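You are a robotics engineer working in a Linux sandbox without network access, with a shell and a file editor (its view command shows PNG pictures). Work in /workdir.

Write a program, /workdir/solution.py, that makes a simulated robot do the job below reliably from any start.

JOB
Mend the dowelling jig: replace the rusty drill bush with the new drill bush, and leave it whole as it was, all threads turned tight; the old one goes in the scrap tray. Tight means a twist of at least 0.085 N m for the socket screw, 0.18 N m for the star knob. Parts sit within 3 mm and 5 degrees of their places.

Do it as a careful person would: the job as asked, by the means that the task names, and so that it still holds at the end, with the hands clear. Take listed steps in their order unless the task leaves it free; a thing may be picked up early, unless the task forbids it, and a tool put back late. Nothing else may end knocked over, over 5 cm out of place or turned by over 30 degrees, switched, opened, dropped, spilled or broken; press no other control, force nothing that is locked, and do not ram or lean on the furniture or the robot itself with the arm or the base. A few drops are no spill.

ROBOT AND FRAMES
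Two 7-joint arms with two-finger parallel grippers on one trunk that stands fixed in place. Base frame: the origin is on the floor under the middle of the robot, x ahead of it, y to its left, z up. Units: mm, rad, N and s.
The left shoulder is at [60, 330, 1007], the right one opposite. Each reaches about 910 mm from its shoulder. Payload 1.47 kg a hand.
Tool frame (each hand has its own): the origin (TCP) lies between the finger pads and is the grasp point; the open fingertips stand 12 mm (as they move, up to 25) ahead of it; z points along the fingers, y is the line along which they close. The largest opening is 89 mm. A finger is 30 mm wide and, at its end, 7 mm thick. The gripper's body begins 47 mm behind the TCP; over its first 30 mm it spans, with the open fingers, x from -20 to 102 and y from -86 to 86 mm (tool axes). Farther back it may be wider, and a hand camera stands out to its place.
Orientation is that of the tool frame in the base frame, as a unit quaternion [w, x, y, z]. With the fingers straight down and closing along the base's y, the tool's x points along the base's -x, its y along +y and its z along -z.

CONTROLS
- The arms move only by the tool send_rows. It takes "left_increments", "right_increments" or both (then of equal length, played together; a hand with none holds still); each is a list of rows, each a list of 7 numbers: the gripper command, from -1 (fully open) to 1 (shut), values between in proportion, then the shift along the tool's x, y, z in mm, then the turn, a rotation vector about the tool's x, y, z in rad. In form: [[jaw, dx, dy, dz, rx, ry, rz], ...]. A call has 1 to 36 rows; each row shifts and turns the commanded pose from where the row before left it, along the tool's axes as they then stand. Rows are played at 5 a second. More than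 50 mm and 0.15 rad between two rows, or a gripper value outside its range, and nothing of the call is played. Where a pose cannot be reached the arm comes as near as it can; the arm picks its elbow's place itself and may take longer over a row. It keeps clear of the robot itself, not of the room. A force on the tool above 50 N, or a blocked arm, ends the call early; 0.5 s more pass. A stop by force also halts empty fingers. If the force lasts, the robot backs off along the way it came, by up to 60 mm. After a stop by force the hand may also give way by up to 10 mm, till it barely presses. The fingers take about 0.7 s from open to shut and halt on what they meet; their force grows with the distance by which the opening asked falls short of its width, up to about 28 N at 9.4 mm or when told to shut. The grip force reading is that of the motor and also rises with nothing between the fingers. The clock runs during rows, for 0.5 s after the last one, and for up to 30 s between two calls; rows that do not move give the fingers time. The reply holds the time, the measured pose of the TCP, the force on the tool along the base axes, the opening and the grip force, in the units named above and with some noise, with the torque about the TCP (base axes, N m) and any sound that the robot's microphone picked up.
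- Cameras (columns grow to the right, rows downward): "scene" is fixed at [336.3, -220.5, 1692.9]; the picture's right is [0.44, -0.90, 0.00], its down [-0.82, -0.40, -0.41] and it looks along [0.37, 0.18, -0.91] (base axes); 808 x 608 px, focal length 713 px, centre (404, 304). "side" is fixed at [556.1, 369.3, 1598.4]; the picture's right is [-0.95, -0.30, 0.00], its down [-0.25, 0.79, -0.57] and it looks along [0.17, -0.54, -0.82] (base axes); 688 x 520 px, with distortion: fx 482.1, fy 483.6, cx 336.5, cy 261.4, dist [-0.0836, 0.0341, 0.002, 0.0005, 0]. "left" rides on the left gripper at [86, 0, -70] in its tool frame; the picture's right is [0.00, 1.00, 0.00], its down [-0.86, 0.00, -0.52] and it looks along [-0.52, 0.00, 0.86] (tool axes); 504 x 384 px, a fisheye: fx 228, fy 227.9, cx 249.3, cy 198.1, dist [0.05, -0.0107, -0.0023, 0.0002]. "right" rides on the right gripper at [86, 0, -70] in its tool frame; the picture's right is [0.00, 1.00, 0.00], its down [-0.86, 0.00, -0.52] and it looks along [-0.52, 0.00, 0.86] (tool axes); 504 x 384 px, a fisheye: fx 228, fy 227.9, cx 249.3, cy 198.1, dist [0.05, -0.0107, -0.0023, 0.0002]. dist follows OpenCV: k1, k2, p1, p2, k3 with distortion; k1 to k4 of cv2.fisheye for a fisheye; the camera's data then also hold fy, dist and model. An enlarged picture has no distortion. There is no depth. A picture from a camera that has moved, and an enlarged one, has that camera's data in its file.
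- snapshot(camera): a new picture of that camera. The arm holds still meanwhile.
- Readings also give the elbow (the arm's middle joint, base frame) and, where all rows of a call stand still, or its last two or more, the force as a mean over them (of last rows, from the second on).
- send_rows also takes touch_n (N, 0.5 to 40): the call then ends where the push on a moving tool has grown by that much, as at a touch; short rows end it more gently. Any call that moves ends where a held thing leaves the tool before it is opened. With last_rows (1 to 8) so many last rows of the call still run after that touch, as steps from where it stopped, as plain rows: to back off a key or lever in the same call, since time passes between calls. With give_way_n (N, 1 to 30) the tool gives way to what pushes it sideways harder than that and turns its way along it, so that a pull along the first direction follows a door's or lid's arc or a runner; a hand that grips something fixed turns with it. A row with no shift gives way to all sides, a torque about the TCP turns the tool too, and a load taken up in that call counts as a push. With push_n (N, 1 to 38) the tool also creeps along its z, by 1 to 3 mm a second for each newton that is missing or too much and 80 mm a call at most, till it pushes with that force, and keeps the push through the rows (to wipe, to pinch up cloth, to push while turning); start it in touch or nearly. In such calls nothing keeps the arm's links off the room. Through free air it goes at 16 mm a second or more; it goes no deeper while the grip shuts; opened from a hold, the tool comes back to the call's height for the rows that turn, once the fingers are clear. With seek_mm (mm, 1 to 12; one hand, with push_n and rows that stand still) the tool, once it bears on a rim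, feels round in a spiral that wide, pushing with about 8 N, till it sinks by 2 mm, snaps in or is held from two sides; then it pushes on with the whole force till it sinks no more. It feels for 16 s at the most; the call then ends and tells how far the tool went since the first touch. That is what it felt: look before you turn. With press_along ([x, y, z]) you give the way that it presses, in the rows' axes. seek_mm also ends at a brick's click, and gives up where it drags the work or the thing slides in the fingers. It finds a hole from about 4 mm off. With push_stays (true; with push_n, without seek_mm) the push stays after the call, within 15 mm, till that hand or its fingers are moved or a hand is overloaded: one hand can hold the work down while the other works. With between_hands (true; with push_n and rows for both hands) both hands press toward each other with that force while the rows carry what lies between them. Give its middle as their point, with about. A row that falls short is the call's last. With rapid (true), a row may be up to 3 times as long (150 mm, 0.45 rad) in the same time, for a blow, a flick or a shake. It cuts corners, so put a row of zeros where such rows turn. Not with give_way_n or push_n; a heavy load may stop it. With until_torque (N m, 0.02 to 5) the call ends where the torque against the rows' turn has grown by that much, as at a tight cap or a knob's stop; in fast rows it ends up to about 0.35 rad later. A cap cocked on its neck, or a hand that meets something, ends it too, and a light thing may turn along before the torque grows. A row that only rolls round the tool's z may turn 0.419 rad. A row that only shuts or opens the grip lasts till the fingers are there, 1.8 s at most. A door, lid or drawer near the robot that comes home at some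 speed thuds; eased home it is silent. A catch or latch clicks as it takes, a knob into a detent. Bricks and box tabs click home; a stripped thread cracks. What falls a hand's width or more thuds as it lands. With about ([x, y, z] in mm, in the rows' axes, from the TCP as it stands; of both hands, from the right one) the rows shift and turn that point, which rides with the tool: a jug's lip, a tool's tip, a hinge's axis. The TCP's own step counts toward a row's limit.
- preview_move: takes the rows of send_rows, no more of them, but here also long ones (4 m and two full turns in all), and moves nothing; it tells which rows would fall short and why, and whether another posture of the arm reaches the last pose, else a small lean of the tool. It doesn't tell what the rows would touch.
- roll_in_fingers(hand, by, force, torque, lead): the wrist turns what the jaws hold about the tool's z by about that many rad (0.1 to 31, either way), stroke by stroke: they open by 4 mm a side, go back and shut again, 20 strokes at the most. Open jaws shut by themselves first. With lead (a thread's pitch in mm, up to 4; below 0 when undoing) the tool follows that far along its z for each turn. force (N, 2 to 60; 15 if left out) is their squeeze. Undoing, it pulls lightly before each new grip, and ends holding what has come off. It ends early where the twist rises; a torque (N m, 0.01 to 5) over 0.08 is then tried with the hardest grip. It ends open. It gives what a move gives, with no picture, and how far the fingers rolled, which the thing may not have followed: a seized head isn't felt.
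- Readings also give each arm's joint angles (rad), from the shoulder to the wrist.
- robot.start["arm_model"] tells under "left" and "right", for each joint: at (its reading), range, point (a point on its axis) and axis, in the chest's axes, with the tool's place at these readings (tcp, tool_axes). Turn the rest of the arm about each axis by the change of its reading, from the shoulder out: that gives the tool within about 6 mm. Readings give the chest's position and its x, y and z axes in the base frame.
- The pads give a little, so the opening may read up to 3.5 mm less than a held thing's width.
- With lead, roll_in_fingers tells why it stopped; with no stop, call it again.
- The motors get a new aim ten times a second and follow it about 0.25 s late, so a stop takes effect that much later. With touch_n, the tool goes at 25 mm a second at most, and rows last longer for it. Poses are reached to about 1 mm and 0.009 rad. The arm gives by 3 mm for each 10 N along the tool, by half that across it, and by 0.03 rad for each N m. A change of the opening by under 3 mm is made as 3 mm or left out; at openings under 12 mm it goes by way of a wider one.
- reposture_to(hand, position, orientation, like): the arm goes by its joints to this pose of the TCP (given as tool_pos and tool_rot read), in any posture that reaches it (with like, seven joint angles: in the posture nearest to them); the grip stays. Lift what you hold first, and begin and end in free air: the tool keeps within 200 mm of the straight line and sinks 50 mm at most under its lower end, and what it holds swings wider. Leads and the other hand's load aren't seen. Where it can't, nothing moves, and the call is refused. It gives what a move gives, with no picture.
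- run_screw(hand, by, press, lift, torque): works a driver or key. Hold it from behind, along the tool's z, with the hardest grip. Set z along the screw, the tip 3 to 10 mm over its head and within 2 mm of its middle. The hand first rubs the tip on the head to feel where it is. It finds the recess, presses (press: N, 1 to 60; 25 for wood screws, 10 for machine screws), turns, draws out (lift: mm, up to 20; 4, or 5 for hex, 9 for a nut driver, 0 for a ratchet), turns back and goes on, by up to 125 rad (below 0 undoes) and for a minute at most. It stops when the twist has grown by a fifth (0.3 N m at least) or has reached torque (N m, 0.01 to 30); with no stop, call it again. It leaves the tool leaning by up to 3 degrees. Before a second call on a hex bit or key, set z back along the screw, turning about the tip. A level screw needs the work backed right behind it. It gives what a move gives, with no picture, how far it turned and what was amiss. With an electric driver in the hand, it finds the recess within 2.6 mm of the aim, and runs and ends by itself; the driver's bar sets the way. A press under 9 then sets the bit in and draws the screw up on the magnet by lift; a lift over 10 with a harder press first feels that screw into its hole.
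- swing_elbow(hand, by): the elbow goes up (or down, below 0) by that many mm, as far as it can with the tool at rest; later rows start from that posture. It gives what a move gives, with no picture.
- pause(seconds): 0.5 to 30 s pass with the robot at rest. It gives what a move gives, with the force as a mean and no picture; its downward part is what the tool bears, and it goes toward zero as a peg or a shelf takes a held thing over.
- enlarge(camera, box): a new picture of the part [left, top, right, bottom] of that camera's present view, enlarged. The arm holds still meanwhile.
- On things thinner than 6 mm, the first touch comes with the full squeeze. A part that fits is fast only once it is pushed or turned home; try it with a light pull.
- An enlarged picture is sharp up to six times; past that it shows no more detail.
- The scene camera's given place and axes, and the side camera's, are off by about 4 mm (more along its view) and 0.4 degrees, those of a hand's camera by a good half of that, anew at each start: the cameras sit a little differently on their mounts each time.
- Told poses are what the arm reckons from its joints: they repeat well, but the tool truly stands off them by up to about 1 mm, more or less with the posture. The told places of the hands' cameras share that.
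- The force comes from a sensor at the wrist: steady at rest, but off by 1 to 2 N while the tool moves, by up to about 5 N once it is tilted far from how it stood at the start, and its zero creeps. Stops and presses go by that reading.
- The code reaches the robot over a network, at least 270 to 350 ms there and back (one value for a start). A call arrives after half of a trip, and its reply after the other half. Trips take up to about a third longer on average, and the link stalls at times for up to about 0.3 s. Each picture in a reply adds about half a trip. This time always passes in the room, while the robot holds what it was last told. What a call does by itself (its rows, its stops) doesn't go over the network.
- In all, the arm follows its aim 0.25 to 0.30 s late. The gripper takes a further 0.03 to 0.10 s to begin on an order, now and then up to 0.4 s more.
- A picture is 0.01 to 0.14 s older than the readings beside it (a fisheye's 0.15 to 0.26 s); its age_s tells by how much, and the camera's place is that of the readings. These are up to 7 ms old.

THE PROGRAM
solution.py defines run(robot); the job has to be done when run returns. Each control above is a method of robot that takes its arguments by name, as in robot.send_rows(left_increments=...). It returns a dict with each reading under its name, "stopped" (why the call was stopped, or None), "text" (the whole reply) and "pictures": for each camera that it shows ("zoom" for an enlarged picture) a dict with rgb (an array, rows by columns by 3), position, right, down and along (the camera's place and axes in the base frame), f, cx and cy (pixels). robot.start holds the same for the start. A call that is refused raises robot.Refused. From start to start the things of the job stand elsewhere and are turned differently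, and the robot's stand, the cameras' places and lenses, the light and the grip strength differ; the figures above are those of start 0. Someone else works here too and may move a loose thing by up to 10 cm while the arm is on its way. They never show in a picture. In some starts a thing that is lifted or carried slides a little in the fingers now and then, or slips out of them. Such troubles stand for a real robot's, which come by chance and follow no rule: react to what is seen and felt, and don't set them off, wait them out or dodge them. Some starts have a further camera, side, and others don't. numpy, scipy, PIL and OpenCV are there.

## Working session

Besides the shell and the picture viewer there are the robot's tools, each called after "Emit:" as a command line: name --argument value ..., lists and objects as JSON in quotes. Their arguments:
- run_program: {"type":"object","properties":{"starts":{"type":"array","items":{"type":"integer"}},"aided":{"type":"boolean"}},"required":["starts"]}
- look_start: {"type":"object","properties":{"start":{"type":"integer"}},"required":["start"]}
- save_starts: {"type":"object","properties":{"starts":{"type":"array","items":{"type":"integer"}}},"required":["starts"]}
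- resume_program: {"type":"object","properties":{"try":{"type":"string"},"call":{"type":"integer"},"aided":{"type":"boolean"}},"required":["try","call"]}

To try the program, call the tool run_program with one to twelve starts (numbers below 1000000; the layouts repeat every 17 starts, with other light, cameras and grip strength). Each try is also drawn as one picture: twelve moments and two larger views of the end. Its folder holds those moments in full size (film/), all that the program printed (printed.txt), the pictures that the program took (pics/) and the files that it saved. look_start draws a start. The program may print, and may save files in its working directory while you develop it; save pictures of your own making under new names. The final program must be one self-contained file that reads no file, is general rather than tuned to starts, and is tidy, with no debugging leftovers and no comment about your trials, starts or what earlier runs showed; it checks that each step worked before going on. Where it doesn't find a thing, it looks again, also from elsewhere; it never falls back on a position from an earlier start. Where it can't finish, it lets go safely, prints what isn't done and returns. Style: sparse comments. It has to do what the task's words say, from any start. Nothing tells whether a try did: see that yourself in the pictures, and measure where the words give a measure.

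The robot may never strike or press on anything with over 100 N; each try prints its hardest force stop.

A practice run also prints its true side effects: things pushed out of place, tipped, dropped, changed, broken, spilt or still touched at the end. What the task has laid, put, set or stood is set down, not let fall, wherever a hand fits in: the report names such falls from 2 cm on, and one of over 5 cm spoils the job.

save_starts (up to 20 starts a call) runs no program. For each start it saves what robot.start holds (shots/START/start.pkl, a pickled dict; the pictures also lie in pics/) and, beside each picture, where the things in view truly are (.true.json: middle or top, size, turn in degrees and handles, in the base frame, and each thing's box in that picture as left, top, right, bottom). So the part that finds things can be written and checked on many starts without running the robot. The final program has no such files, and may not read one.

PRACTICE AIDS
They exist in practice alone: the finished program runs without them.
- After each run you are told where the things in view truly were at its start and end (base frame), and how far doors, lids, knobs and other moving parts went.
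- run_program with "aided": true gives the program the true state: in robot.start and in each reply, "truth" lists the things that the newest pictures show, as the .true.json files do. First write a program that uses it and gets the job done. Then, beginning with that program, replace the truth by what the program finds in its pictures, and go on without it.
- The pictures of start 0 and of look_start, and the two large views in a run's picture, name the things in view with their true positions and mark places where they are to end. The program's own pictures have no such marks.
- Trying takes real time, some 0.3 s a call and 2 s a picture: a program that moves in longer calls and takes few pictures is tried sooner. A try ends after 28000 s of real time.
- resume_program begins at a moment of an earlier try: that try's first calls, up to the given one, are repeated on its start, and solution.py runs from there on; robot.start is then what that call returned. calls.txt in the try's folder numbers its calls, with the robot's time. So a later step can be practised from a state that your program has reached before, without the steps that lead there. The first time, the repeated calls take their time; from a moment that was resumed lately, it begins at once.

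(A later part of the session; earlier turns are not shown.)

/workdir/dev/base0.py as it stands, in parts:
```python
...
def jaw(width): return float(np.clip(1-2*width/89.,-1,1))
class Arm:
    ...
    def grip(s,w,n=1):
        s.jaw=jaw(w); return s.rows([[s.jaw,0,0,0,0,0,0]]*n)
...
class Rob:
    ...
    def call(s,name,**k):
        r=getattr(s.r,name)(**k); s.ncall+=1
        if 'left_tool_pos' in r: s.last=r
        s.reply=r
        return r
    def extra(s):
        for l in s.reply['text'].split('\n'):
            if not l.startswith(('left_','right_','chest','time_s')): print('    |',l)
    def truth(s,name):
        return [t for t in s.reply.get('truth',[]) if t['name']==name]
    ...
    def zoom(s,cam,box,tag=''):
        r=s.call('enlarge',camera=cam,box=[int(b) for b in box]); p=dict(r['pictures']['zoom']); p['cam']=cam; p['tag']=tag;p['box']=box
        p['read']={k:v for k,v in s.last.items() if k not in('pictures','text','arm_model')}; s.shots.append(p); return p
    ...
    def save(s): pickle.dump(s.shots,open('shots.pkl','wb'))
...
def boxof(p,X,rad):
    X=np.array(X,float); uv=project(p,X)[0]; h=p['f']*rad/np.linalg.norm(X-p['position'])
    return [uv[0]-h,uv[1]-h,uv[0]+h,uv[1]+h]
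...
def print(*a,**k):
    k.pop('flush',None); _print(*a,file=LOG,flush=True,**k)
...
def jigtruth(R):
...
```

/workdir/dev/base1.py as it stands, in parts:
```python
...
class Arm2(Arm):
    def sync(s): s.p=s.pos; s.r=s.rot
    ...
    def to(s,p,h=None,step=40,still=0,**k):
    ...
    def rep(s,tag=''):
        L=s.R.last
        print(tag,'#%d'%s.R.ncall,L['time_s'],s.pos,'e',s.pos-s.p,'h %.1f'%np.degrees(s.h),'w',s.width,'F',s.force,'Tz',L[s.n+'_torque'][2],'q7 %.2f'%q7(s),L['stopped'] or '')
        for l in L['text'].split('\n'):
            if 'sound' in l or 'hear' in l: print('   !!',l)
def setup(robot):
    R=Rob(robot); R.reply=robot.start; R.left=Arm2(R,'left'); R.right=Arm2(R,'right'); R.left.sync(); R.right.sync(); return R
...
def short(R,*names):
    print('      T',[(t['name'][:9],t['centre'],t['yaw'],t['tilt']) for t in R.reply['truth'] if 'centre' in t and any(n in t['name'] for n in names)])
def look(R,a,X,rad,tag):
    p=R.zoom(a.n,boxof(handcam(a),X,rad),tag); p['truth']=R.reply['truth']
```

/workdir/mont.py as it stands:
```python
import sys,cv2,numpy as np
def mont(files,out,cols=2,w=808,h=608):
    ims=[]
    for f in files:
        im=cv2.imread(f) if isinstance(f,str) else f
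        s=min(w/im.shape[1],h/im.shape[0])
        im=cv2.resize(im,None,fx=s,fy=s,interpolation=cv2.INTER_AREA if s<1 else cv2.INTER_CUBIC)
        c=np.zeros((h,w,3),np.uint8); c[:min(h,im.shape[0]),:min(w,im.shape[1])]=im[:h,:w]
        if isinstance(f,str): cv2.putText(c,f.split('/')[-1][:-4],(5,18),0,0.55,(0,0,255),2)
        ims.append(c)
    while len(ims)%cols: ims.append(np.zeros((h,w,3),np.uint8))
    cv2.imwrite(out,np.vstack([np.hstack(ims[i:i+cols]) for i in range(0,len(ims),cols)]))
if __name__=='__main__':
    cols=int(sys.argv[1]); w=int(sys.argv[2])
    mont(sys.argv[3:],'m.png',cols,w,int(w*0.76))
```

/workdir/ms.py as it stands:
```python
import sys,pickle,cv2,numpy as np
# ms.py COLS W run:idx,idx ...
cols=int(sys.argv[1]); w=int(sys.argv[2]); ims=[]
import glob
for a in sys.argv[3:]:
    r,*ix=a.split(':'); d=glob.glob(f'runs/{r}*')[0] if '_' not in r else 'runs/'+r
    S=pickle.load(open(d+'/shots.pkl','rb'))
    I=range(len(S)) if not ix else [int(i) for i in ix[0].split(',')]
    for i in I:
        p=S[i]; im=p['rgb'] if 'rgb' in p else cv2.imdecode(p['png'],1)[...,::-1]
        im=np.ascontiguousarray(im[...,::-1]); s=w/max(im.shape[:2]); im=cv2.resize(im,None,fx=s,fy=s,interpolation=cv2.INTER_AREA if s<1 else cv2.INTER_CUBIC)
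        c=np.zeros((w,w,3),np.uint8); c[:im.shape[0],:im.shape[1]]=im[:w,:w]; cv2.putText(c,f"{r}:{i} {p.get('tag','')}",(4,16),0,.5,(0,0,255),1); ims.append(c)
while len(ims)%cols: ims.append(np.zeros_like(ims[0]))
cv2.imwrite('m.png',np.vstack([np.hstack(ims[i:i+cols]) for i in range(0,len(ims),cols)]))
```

View /workdir/m.png

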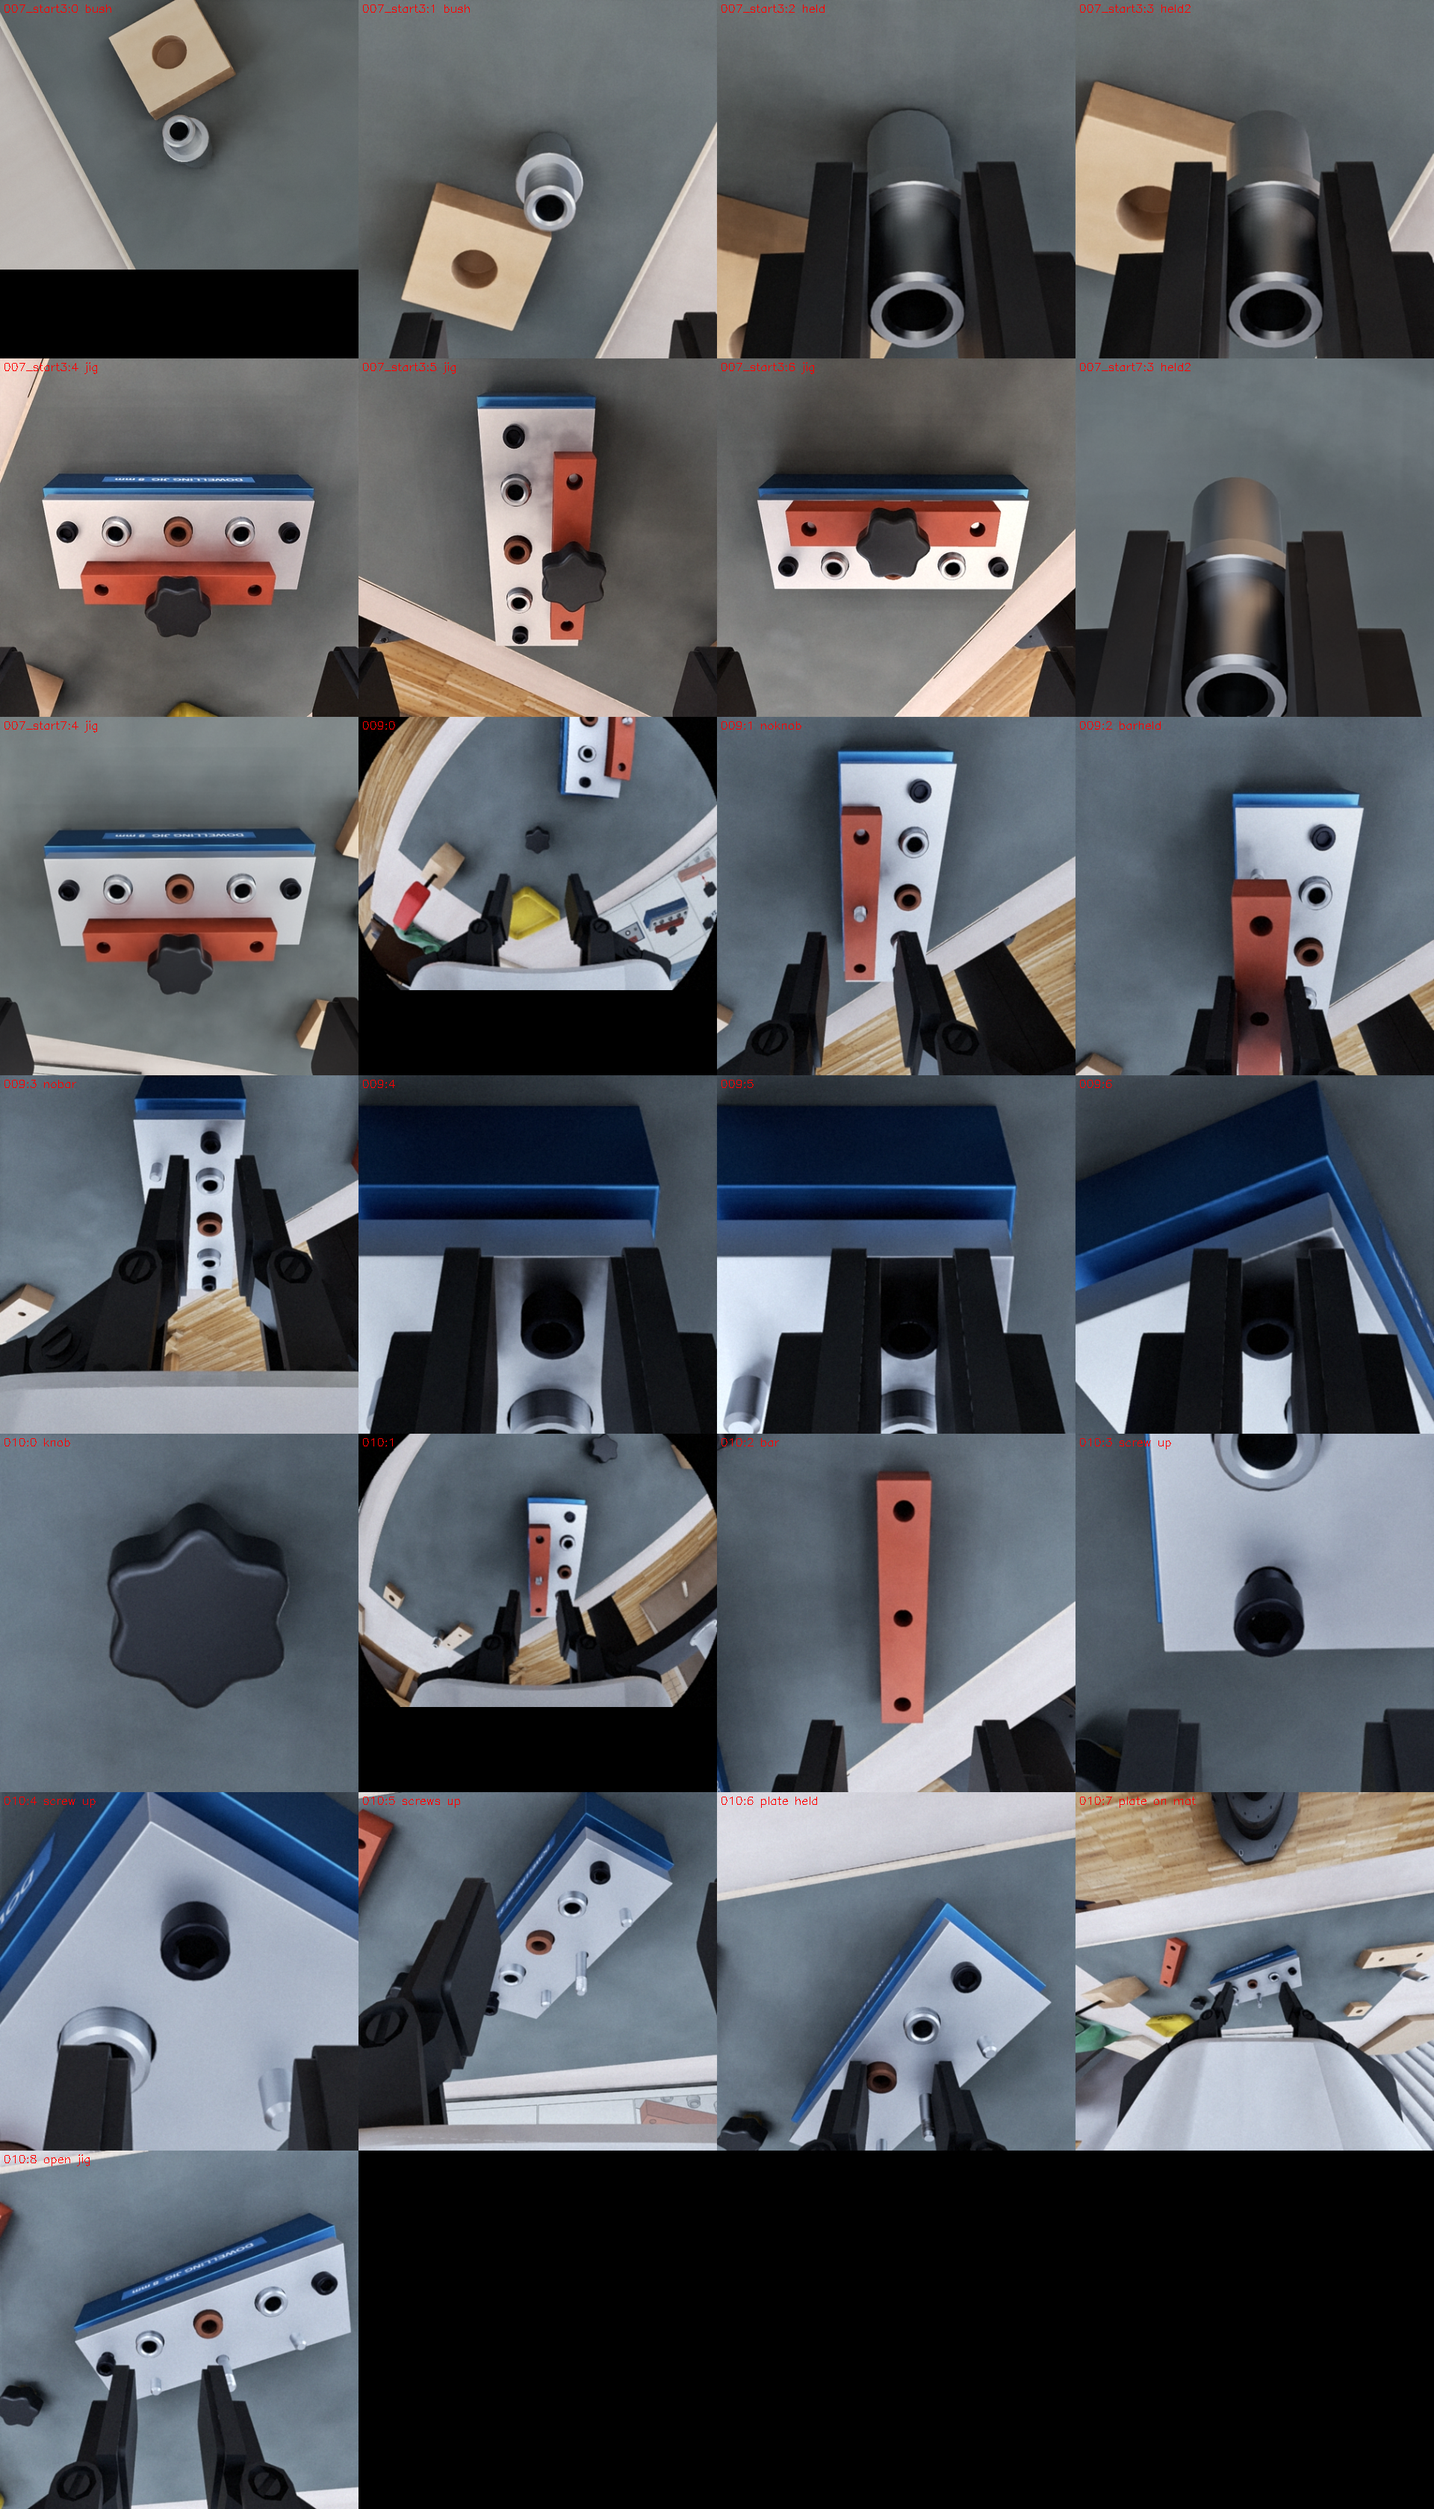

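```bash
cd /workdir; python3 - <<'E'
import pickle,numpy as np
from scipy.spatial.transform import Rotation as Rot
np.set_printoptions(precision=3,suppress=True,linewidth=200)
for s in range(17):
    st=pickle.load(open(f'shots/{s}/start.pkl','rb'))
    P=st['pictures']; p=P['right']
    w,x,y,z=st['right_tool_rot']; R=Rot.from_quat([x,y,z,w]).as_matrix()
    print(s,[(c,P[c].get('model'),round(P[c]['f']),P[c]['rgb'].shape[:2]) for c in P],R.T@(np.array(p['position'])-st['right_tool_pos']),R.T@p['along'])
print({k:v for k,v in P['side'].items() if k!='rgb'})
S=pickle.load(open('runs/007_start3/shots.pkl','rb'))
for p in S[:5]: print({k:v for k,v in p.items() if k not in('rgb','read','truth')},p['rgb'].shape)
print(S[4]['read'])
E
python3 ms.py 3 600 003 006; ls runs/003_start0/pics runs/002_start0/pics
```

```text
0 [('scene', None, 713, (608, 808)), ('right', 'fisheye', 228, (384, 504)), ('left', 'fisheye', 228, (384, 504)), ('side', 'radial', 482, (520, 688))] [ 86.7   0.5 -70.5] [-0.517  0.     0.856]
1 [('scene', None, 835, (608, 808)), ('right', 'fisheye', 228, (384, 504)), ('left', 'fisheye', 228, (384, 504)), ('side', 'radial', 589, (520, 688))] [ 86.102   0.828 -69.1  ] [-0.517  0.001  0.856]
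2 [('scene', None, 766, (608, 808)), ('right', 'fisheye', 228, (384, 504)), ('left', 'fisheye', 228, (384, 504)), ('side', 'radial', 622, (520, 688))] [ 84.1   0.7 -70.5] [-0.517  0.001  0.856]
3 [('scene', None, 835, (608, 808)), ('right', 'fisheye', 228, (384, 504)), ('left', 'fisheye', 228, (384, 504)), ('side', 'radial', 579, (520, 688))] [ 84.519   0.2   -70.339] [-0.517 -0.001  0.856]
4 [('scene', None, 825, (608, 808)), ('right', 'fisheye', 228, (384, 504)), ('left', 'fisheye', 228, (384, 504)), ('side', 'radial', 644, (520, 688))] [ 85.9     1.16  -70.202] [-0.517  0.001  0.856]
5 [('scene', None, 761, (608, 808)), ('right', 'fisheye', 228, (384, 504)), ('left', 'fisheye', 228, (384, 504)), ('side', 'radial', 574, (520, 688))] [ 84.1   0.7 -70.5] [-0.517  0.002  0.856]
6 [('scene', None, 676, (608, 808)), ('right', 'fisheye', 228, (384, 504)), ('left', 'fisheye', 228, (384, 504)), ('side', 'radial', 617, (520, 688))] [ 85.303   1.67  -70.297] [-0.516 -0.001  0.856]
7 [('scene', None, 800, (608, 808)), ('right', 'fisheye', 228, (384, 504)), ('left', 'fisheye', 228, (384, 504)), ('side', 'radial', 558, (520, 688))] [ 86.742  -0.627 -70.227] [-0.517 -0.     0.856]
8 [('scene', None, 629, (608, 808)), ('right', 'fisheye', 228, (384, 504)), ('left', 'fisheye', 228, (384, 504)), ('side', 'radial', 539, (520, 688))] [ 84.3    -1.041 -70.598] [-0.517  0.     0.856]
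9 [('scene', None, 684, (608, 808)), ('right', 'fisheye', 228, (384, 504)), ('left', 'fisheye', 228, (384, 504)), ('side', 'radial', 561, (520, 688))] [ 86.8    -1.059 -70.402] [-0.517 -0.001  0.856]
10 [('scene', None, 617, (608, 808)), ('right', 'fisheye', 228, (384, 504)), ('left', 'fisheye', 228, (384, 504)), ('side', 'radial', 540, (520, 688))] [ 84.462  -1.773 -70.965] [-0.517  0.001  0.856]
11 [('scene', None, 616, (608, 808)), ('right', 'fisheye', 228, (384, 504)), ('left', 'fisheye', 228, (384, 504)), ('side', 'radial', 644, (520, 688))] [ 87.202  -1.026 -70.3  ] [-0.518  0.001  0.856]
12 [('scene', None, 835, (608, 808)), ('right', 'fisheye', 228, (384, 504)), ('left', 'fisheye', 228, (384, 504)), ('side', 'radial', 501, (520, 688))] [ 86.7  -1.  -70.6] [-0.517 -0.001  0.856]
13 [('scene', None, 758, (608, 808)), ('right', 'fisheye', 228, (384, 504)), ('left', 'fisheye', 228, (384, 504)), ('side', 'radial', 644, (520, 688))] [ 84.356  -1.369 -70.569] [-0.515 -0.     0.857]
14 [('scene', None, 835, (608, 808)), ('right', 'fisheye', 228, (384, 504)), ('left', 'fisheye', 228, (384, 504)), ('side', 'radial', 644, (520, 688))] [ 84.9  -1.7 -70.7] [-0.517 -0.001  0.856]
15 [('scene', None, 649, (608, 808)), ('right', 'fisheye', 228, (384, 504)), ('left', 'fisheye', 228, (384, 504)), ('side', 'radial', 644, (520, 688))] [ 86.76    0.626 -70.574] [-0.517  0.001  0.856]
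16 [('scene', None, 721, (608, 808)), ('right', 'fisheye', 228, (384, 504)), ('left', 'fisheye', 228, (384, 504)), ('side', 'radial', 644, (520, 688))] [ 85.   -0.4 -70.3] [-0.516  0.002  0.857]
{'position': array([  453.6, -1022.1,  1743.3]), 'right': array([ 0.976, -0.219,  0.   ]), 'down': array([-0.154, -0.688, -0.709]), 'along': array([ 0.155,  0.692, -0.705]), 'f': 644.1, 'cx': 336.5, 'cy': 261.4, 'fy': 646.1, 'dist': array([-0.084,  0.034,  0.002,  0.001,  0.   ]), 'model': 'radial', 'age_s': 0.075}
{'position': array([ 342.5,   97.6, 2028.4]), 'right': array([-0.516, -0.857,  0.   ]), 'down': array([-0.796,  0.479, -0.371]), 'along': array([ 0.318, -0.191, -0.929]), 'f': 6681.9, 'cx': 1812.0, 'cy': -648.0, 'age_s': 0.055, 'cam': 'scene', 'tag': 'bush', 'box': [np.float64(190.71763519415268), np.float64(385.5924619249099), np.float64(266.4392782747128), np.float64(461.3141050054701)]} (608, 808, 3)
{'position': array([663.3, 142.5, 950.3]), 'right': array([-0.339,  0.941, -0.001]), 'down': array([0.806, 0.291, 0.516]), 'along': array([ 0.486,  0.174, -0.857]), 'f': 954.7, 'cx': 257.8, 'cy': 356.3, 'age_s': 0.18, 'cam': 'left', 'tag': 'bush', 'box': [np.float64(191.984481853411), np.float64(118.6627155842879), np.float64(305.96128375373814), np.float64(232.63951748461503)]} (504, 504, 3)
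{'position': array([662.1, 141.2, 869.9]), 'right': array([-0.339,  0.941, -0.002]), 'down': array([0.8  , 0.289, 0.526]), 'along': array([ 0.495,  0.177, -0.851]), 'f': 1231.7, 'cx': 247.8, 'cy': 127.5, 'age_s': 0.2, 'cam': 'left', 'tag': 'held', 'box': [205, 175, 295, 265]} (504, 504, 3)
{'position': array([662.9, 140.9, 909.1]), 'right': array([-0.344,  0.939, -0.001]), 'down': array([0.803, 0.295, 0.519]), 'along': array([ 0.487,  0.177, -0.855]), 'f': 1231.7, 'cx': 247.8, 'cy': 127.5, 'age_s': 0.21, 'cam': 'left', 'tag': 'held2', 'box': [205, 175, 295, 265]} (504, 504, 3)
{'position': array([610.4, -85.7, 969.9]), 'right': array([ 0.839,  0.545, -0.002]), 'down': array([ 0.467, -0.717,  0.518]), 'along': array([ 0.28 , -0.435, -0.856]), 'f': 509.5, 'cx': 251.2, 'cy': 315.7, 'age_s': 0.245, 'cam': 'right', 'tag': 'jig', 'box': [np.float64(152.7346545856508), np.float64(78.23968096889614), np.float64(347.9338234500191), np.float64(273.4388498332644)]} (504, 504, 3)
{'stopped': None, 'time_s': 30.1, 'left_tool_pos': [481.2, 250.4, 1001.0], 'left_tool_rot': [0.0, -0.001, 1.0, 0.0], 'left_wrist_force': [-0.1, 0.0, 0.5], 'left_torque': [0.0, -0.02, 0.0], 'left_gripper_width': 40.0, 'left_grasp_force': 0.1, 'left_joint angles': [0.175, -0.157, 0.012, 2.114, 0.002, 1.185, -2.955], 'left_elbow': [66.1, 328.1, 1304.8], 'right_tool_pos': [655.9, -158.6, 899.2], 'right_tool_rot': [-0.001, 0.477, 0.879, -0.002], 'right_wrist_force': [0.4, -0.3, -0.2], 'right_torque': [0.02, 0.07, -0.01], 'right_gripper_width': 88.8, 'right_grasp_force': 0.1, 'right_joint angles': [2.812, -0.763, -2.253, 1.419, -0.602, 1.248, -1.532], 'right_elbow': [287.0, -365.0, 1195.8], "right joints allow a turn about the tool's z of": [4.712, -1.745], 'chest position': [-0.1, 0.0, 1007.2], 'chest axes': [[1.0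, 0.0002, 0.0], [-0.0002, 1.0, 0.0001], [0.0, -0.0001, 1.0]], 'truth': [{'name': 'dowelling jig body', 'centre': [656.0, -158.0, 782.0], 'size': [144.0, 56.0, 67.0], 'yaw': -147.0, 'tilt': 0, 'foot_top_z': [749.0, 816.0]}, {'name': 'drill bush', 'centre': [678.0, -132.0, 779.0], 'size': [20.0, 19.0, 40.0], 'yaw': -147.0, 'tilt': 0, 'foot_top_z': [759.0, 799.0]}, {'name': 'drill bush', 'centre': [743.0, 172.0, 769.0], 'size': [20.0, 19.0, 40.0], 'yaw': -43.0, 'tilt': 0, 'foot_top_z': [749.0, 789.0]}, {'name': 'drill bush', 'centre': [624.0, -167.0, 779.0], 'size': [20.0, 19.0, 40.0], 'yaw': -147.0, 'tilt': 0, 'foot_top_z': [759.0, 799.0]}, {'name': 'keeper plate', 'centre': [656.0, -158.0, 792.0], 'size': [136.0, 52.0, 19.0], 'yaw': -147.0, 'tilt': 0, 'foot_top_z': [783.0, 802.0]}, {'name': 'stop bar', 'centre': [665.0, -172.0, 801.0], 'size': [100.0, 18.0, 16.0], 'yaw': -147.0, 'tilt': 0, 'foot_top_z': [793.0, 809.0]}, {'name': 'socket screw', 'centre': [699.0, -119.0, 786.0], 'size': [10.0, 10.0, 26.0], 'yaw': -147.0, 'tilt': 0, 'foot_top_z': [773.0, 799.0]}, {'name': 'socket screw', 'centre': [603.0, -180.0, 786.0], 'size': [10.0, 10.0, 26.0], 'yaw': -147.0, 'tilt': 0, 'foot_top_z': [773.0, 799.0]}, {'name': 'star knob', 'centre': [665.0, -172.0, 820.0], 'size': [32.0, 28.0, 22.0], 'yaw': -147.0, 'tilt': 0, 'foot_top_z': [809.0, 831.0]}, {'name': 'rusty drill bush', 'centre': [651.0, -149.0, 779.0], 'size': [20.0, 19.0, 40.0], 'yaw': -147.0, 'tilt': 0, 'foot_top_z': [759.0, 799.0]}, {'name': 'scrap tray', 'top': [790.0, -350.0, 753.0], 'size': [100.0, 76.0], 'yaw': -90.0}, {'name': 'jig repair job board', 'centre': [705.0, -100.0, 767.0], 'size': [640.0, 310.0, 54.0], 'yaw': -90.0, 'tilt': 0, 'foot_top_z': [740.0, 794.0]}, {'name': 'tee handle hex key', 'centre': [633.0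, -349.0, 810.0], 'size': [76.0, 20.0, 112.0], 'yaw': -90.0, 'tilt': 2, 'foot_top_z': [753.0, 867.0]}, {'name': 'scrap tray', 'centre': [790.0, -350.0, 760.0], 'size': [110.0, 85.0, 22.0], 'yaw': -90.0, 'tilt': 0, 'foot_top_z': [749.0, 771.0]}, {'name': 'box divider', 'centre': [580.0, -155.0, 555.0], 'size': [197.0, 8.0, 26.0], 'yaw': -90.0, 'tilt': 0, 'foot_top_z': [542.0, 568.0]}, {'name': 'care kit job board', 'centre': [705.0, -155.0, 540.0], 'size': [220.0, 310.0, 20.0], 'yaw': -90.0, 'tilt': 0, 'foot_top_z': [530.0, 550.0]}]}
runs/002_start0/pics:
000_left.json
000_left.png
000_right.json
000_right.png
000_scene.json
000_scene.png
000_side.json
000_side.png
001_zoom.json
001_zoom.png
002_zoom.json
002_zoom.png
003_zoom.json
003_zoom.png
004_zoom.json
004_zoom.png
005_zoom.json
005_zoom.png
006_zoom.json
006_zoom.png
007_zoom.json
007_zoom.png
008_zoom.json
008_zoom.png
009_zoom.json
009_zoom.png
010_zoom.json
010_zoom.png
011_zoom.json
011_zoom.png
012_zoom.json
012_zoom.png

runs/003_start0/pics:
000_left.json
000_left.png
000_right.json
000_right.png
000_scene.json
000_scene.png
000_side.json
000_side.png
011_right.json
011_right.png
025_right.json
025_right.png
046_right.json
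046_right.png
066_right.json
066_right.png
071_right.json
071_right.png
072_zoom.json
072_zoom.png
074_right.json
074_right.png
075_zoom.json
075_zoom.png
078_right.json
078_right.png
079_zoom.json
079_zoom.png
```

View /workdir/m.png

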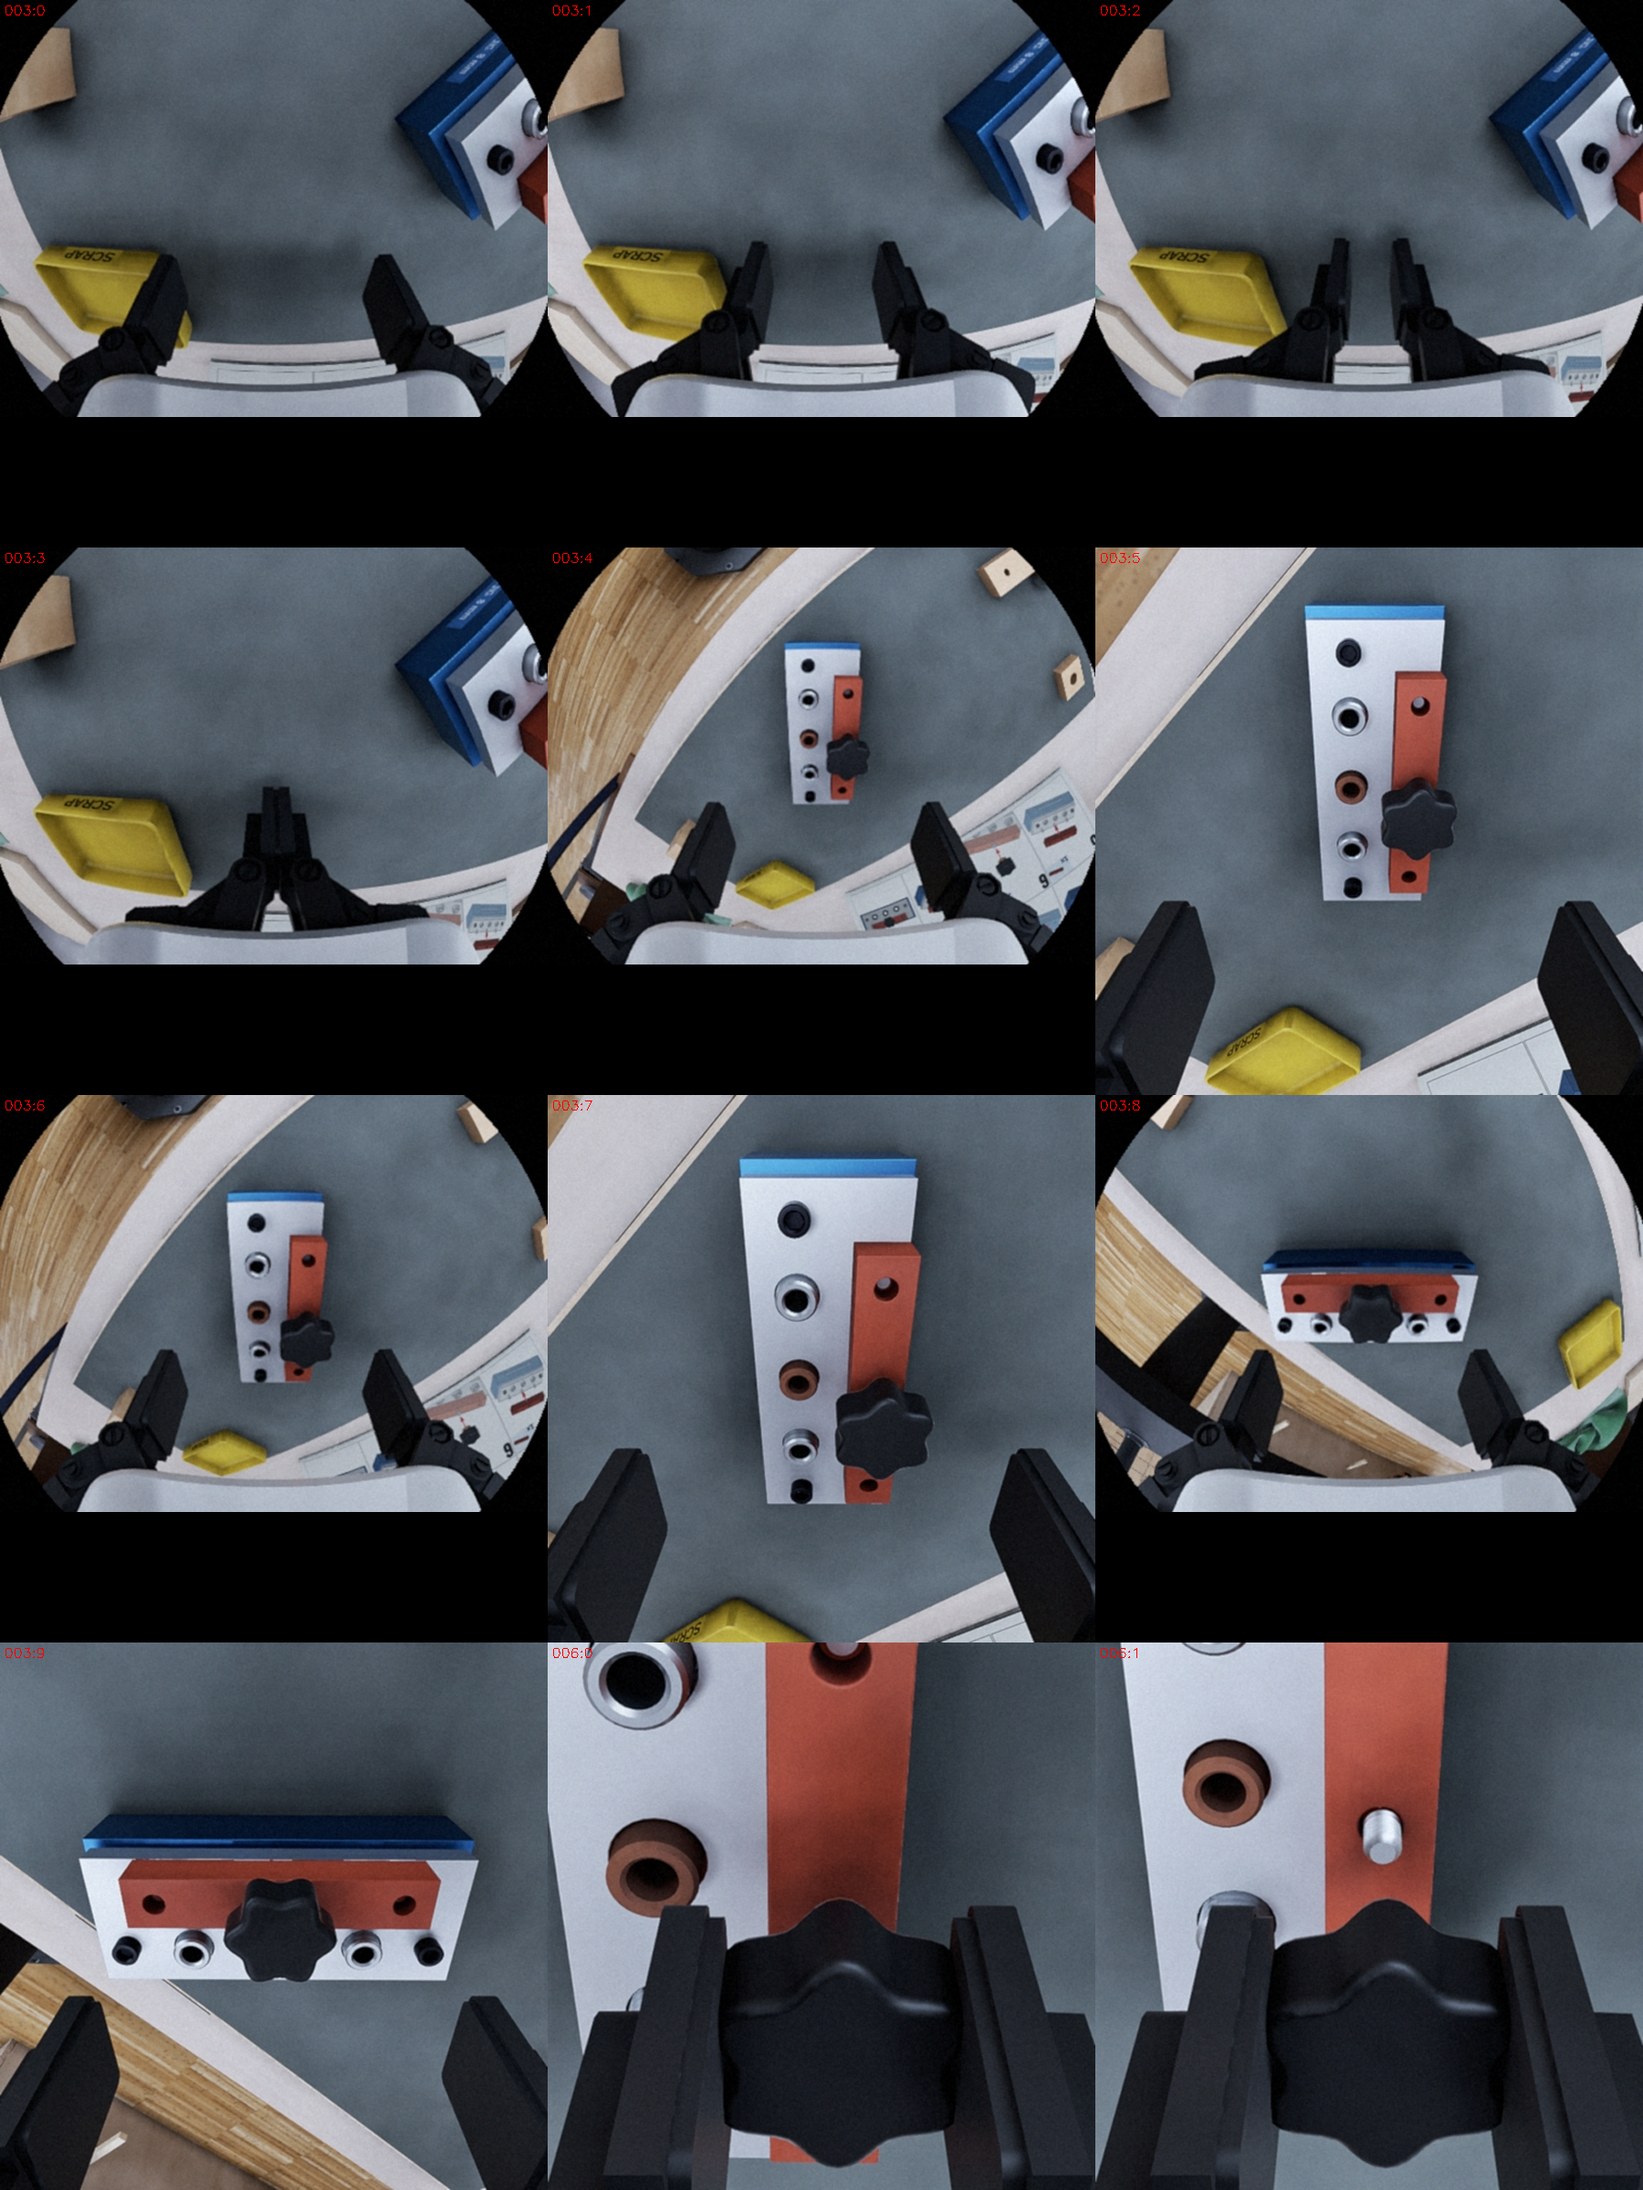

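```bash
cd /workdir; python3 mont.py 4 480 runs/002_start0/pics/0*zoom.png
```

```text
(no output)
```

View /workdir/m.png

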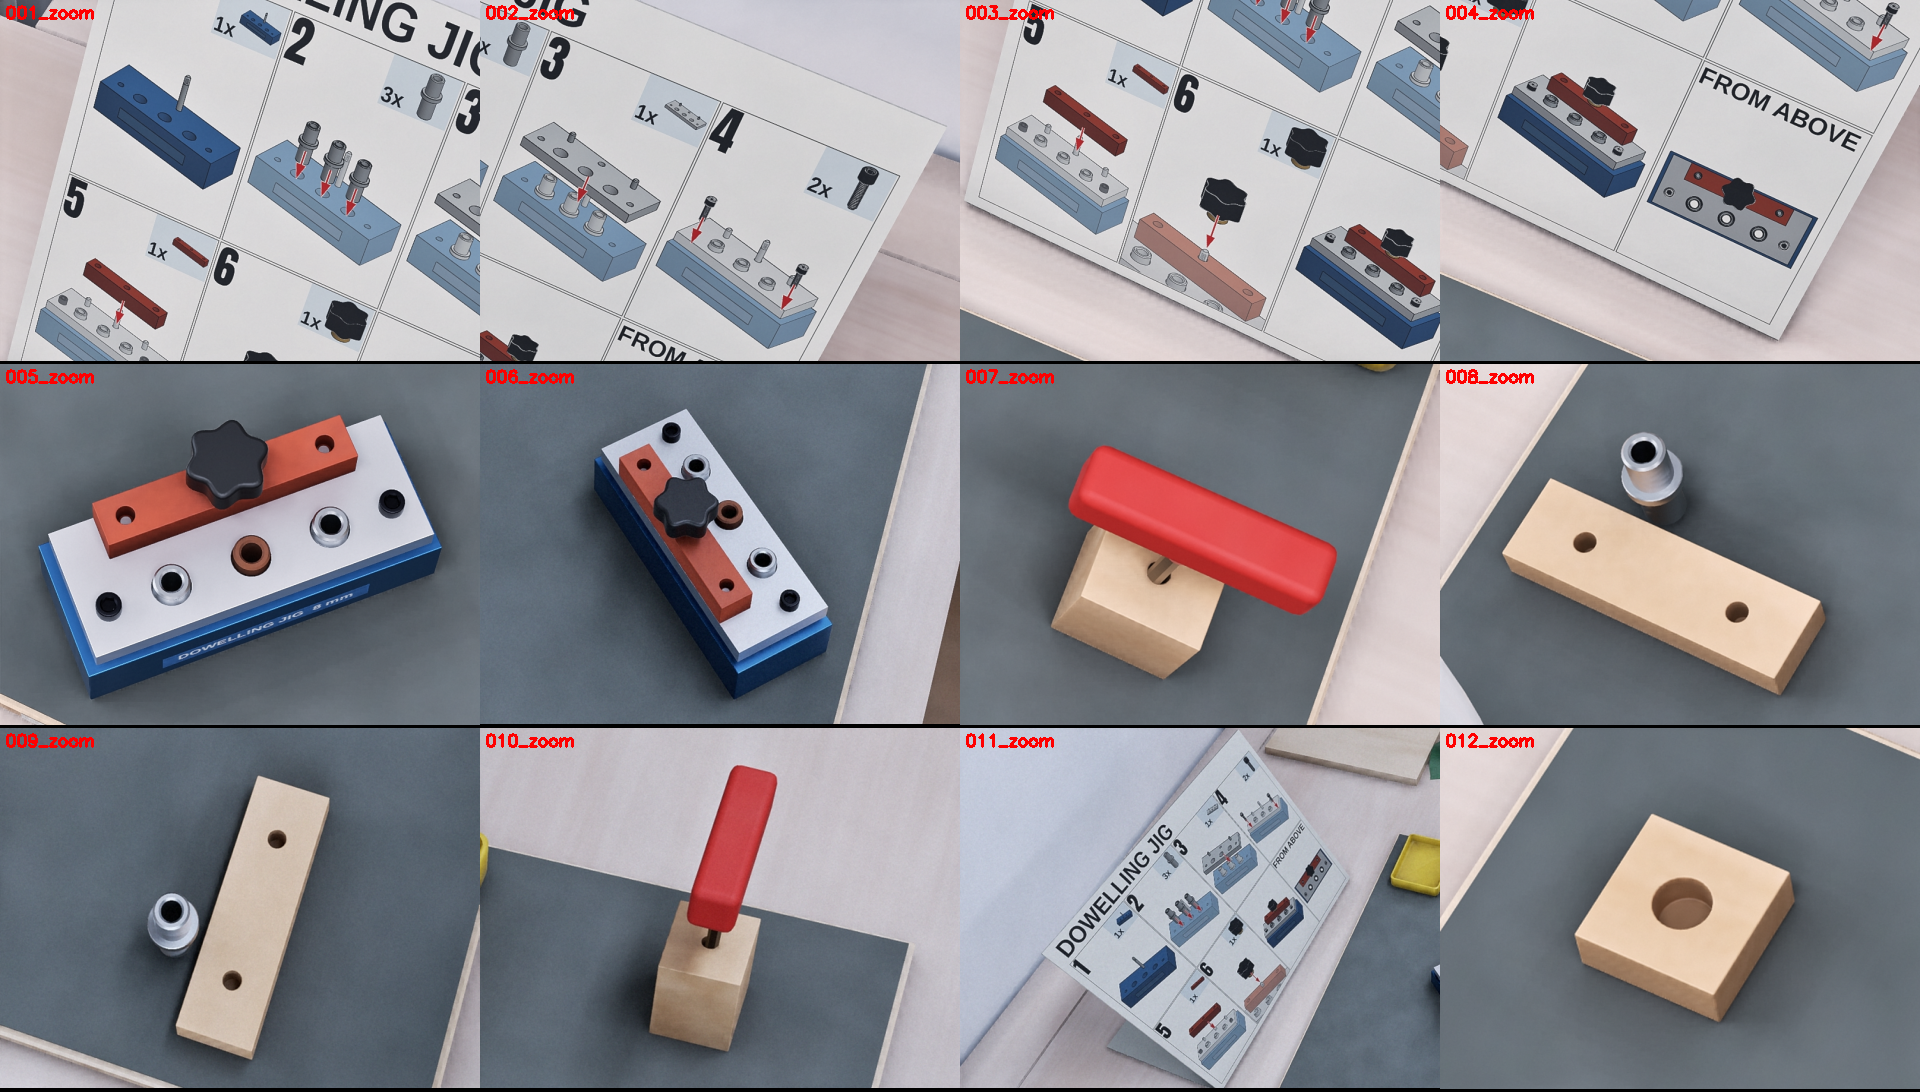

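```bash
cd /workdir/dev; cat > e8.py <<'E'
def run(robot):
    R=setup(robot); a=R.right
    K=R.truth('tee handle hex key')[0]; J,y=jigtruth(R)
    kc=np.array([*K['centre'][:2],862.])
    az=a.az(kc)
    r=R.call('reposture_to',hand='right',position=[kc[0]-40,kc[1],990],orientation=[0,np.cos((az)/2),np.sin((az)/2),0],like=[az,0.5,0,1.4,0,1.2,0]); a.sync(); a.rep('repost'); print(R.last['right_joint angles'])
    look(R,a,kc-[0,0,40],90,'key0')
    a.jaw=jaw(50); H=-np.pi/2
    a.to(kc+[0,0,75],H); look(R,a,kc-[0,0,20],70,'key1'); print(R.truth('tee handle hex key'))
    K=R.truth('tee handle hex key')[0]
    a.to(kc,step=15); a.grip(0); a.rep('grip'); R.zoom('right',[130,60,370,300],'keygrip')
    a.to(kc+[0,0,60],step=8); a.rep('lift'); R.zoom('right',[130,60,370,300],'keyheld'); R.zoom('right',[220,100,280,160],'keytip'); print(R.truth('tee handle hex key'))
    S=J(-57,-10,799+109+7)
    a.to(S+[0,0,25]); a.to(S+[0,0,25],a.az()); a.to(S,step=8); a.rep('over'); R.zoom('right',[200,80,300,180],'over')
    R.zoom('scene',boxof(robot.start['pictures']['scene'],J(-57,-10,815),50),'sceneover')
    short(R,'screw','hex')
    for by,tq in ((-13,None),(20,0.14)):
        k={} if tq is None else {'torque':tq}
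        r=R.call('run_screw',hand='right',by=by,press=8,lift=5,**k); a.sync(); a.rep('run'); R.extra(); print(R.last['right_tool_rot'],{k:v for k,v in r.items() if not k.startswith(('left','right','chest')) and k not in('text','truth','pictures')}); short(R,'screw','hex','body')
        a.to(S+[0,0,5],step=4); a.rep('up'); R.zoom('right',[200,80,300,180],'after'); short(R,'screw','hex','body')
    R.save()
E
cat base0.py base1.py e8.py > ../solution.py
```

```text
(no output)
```

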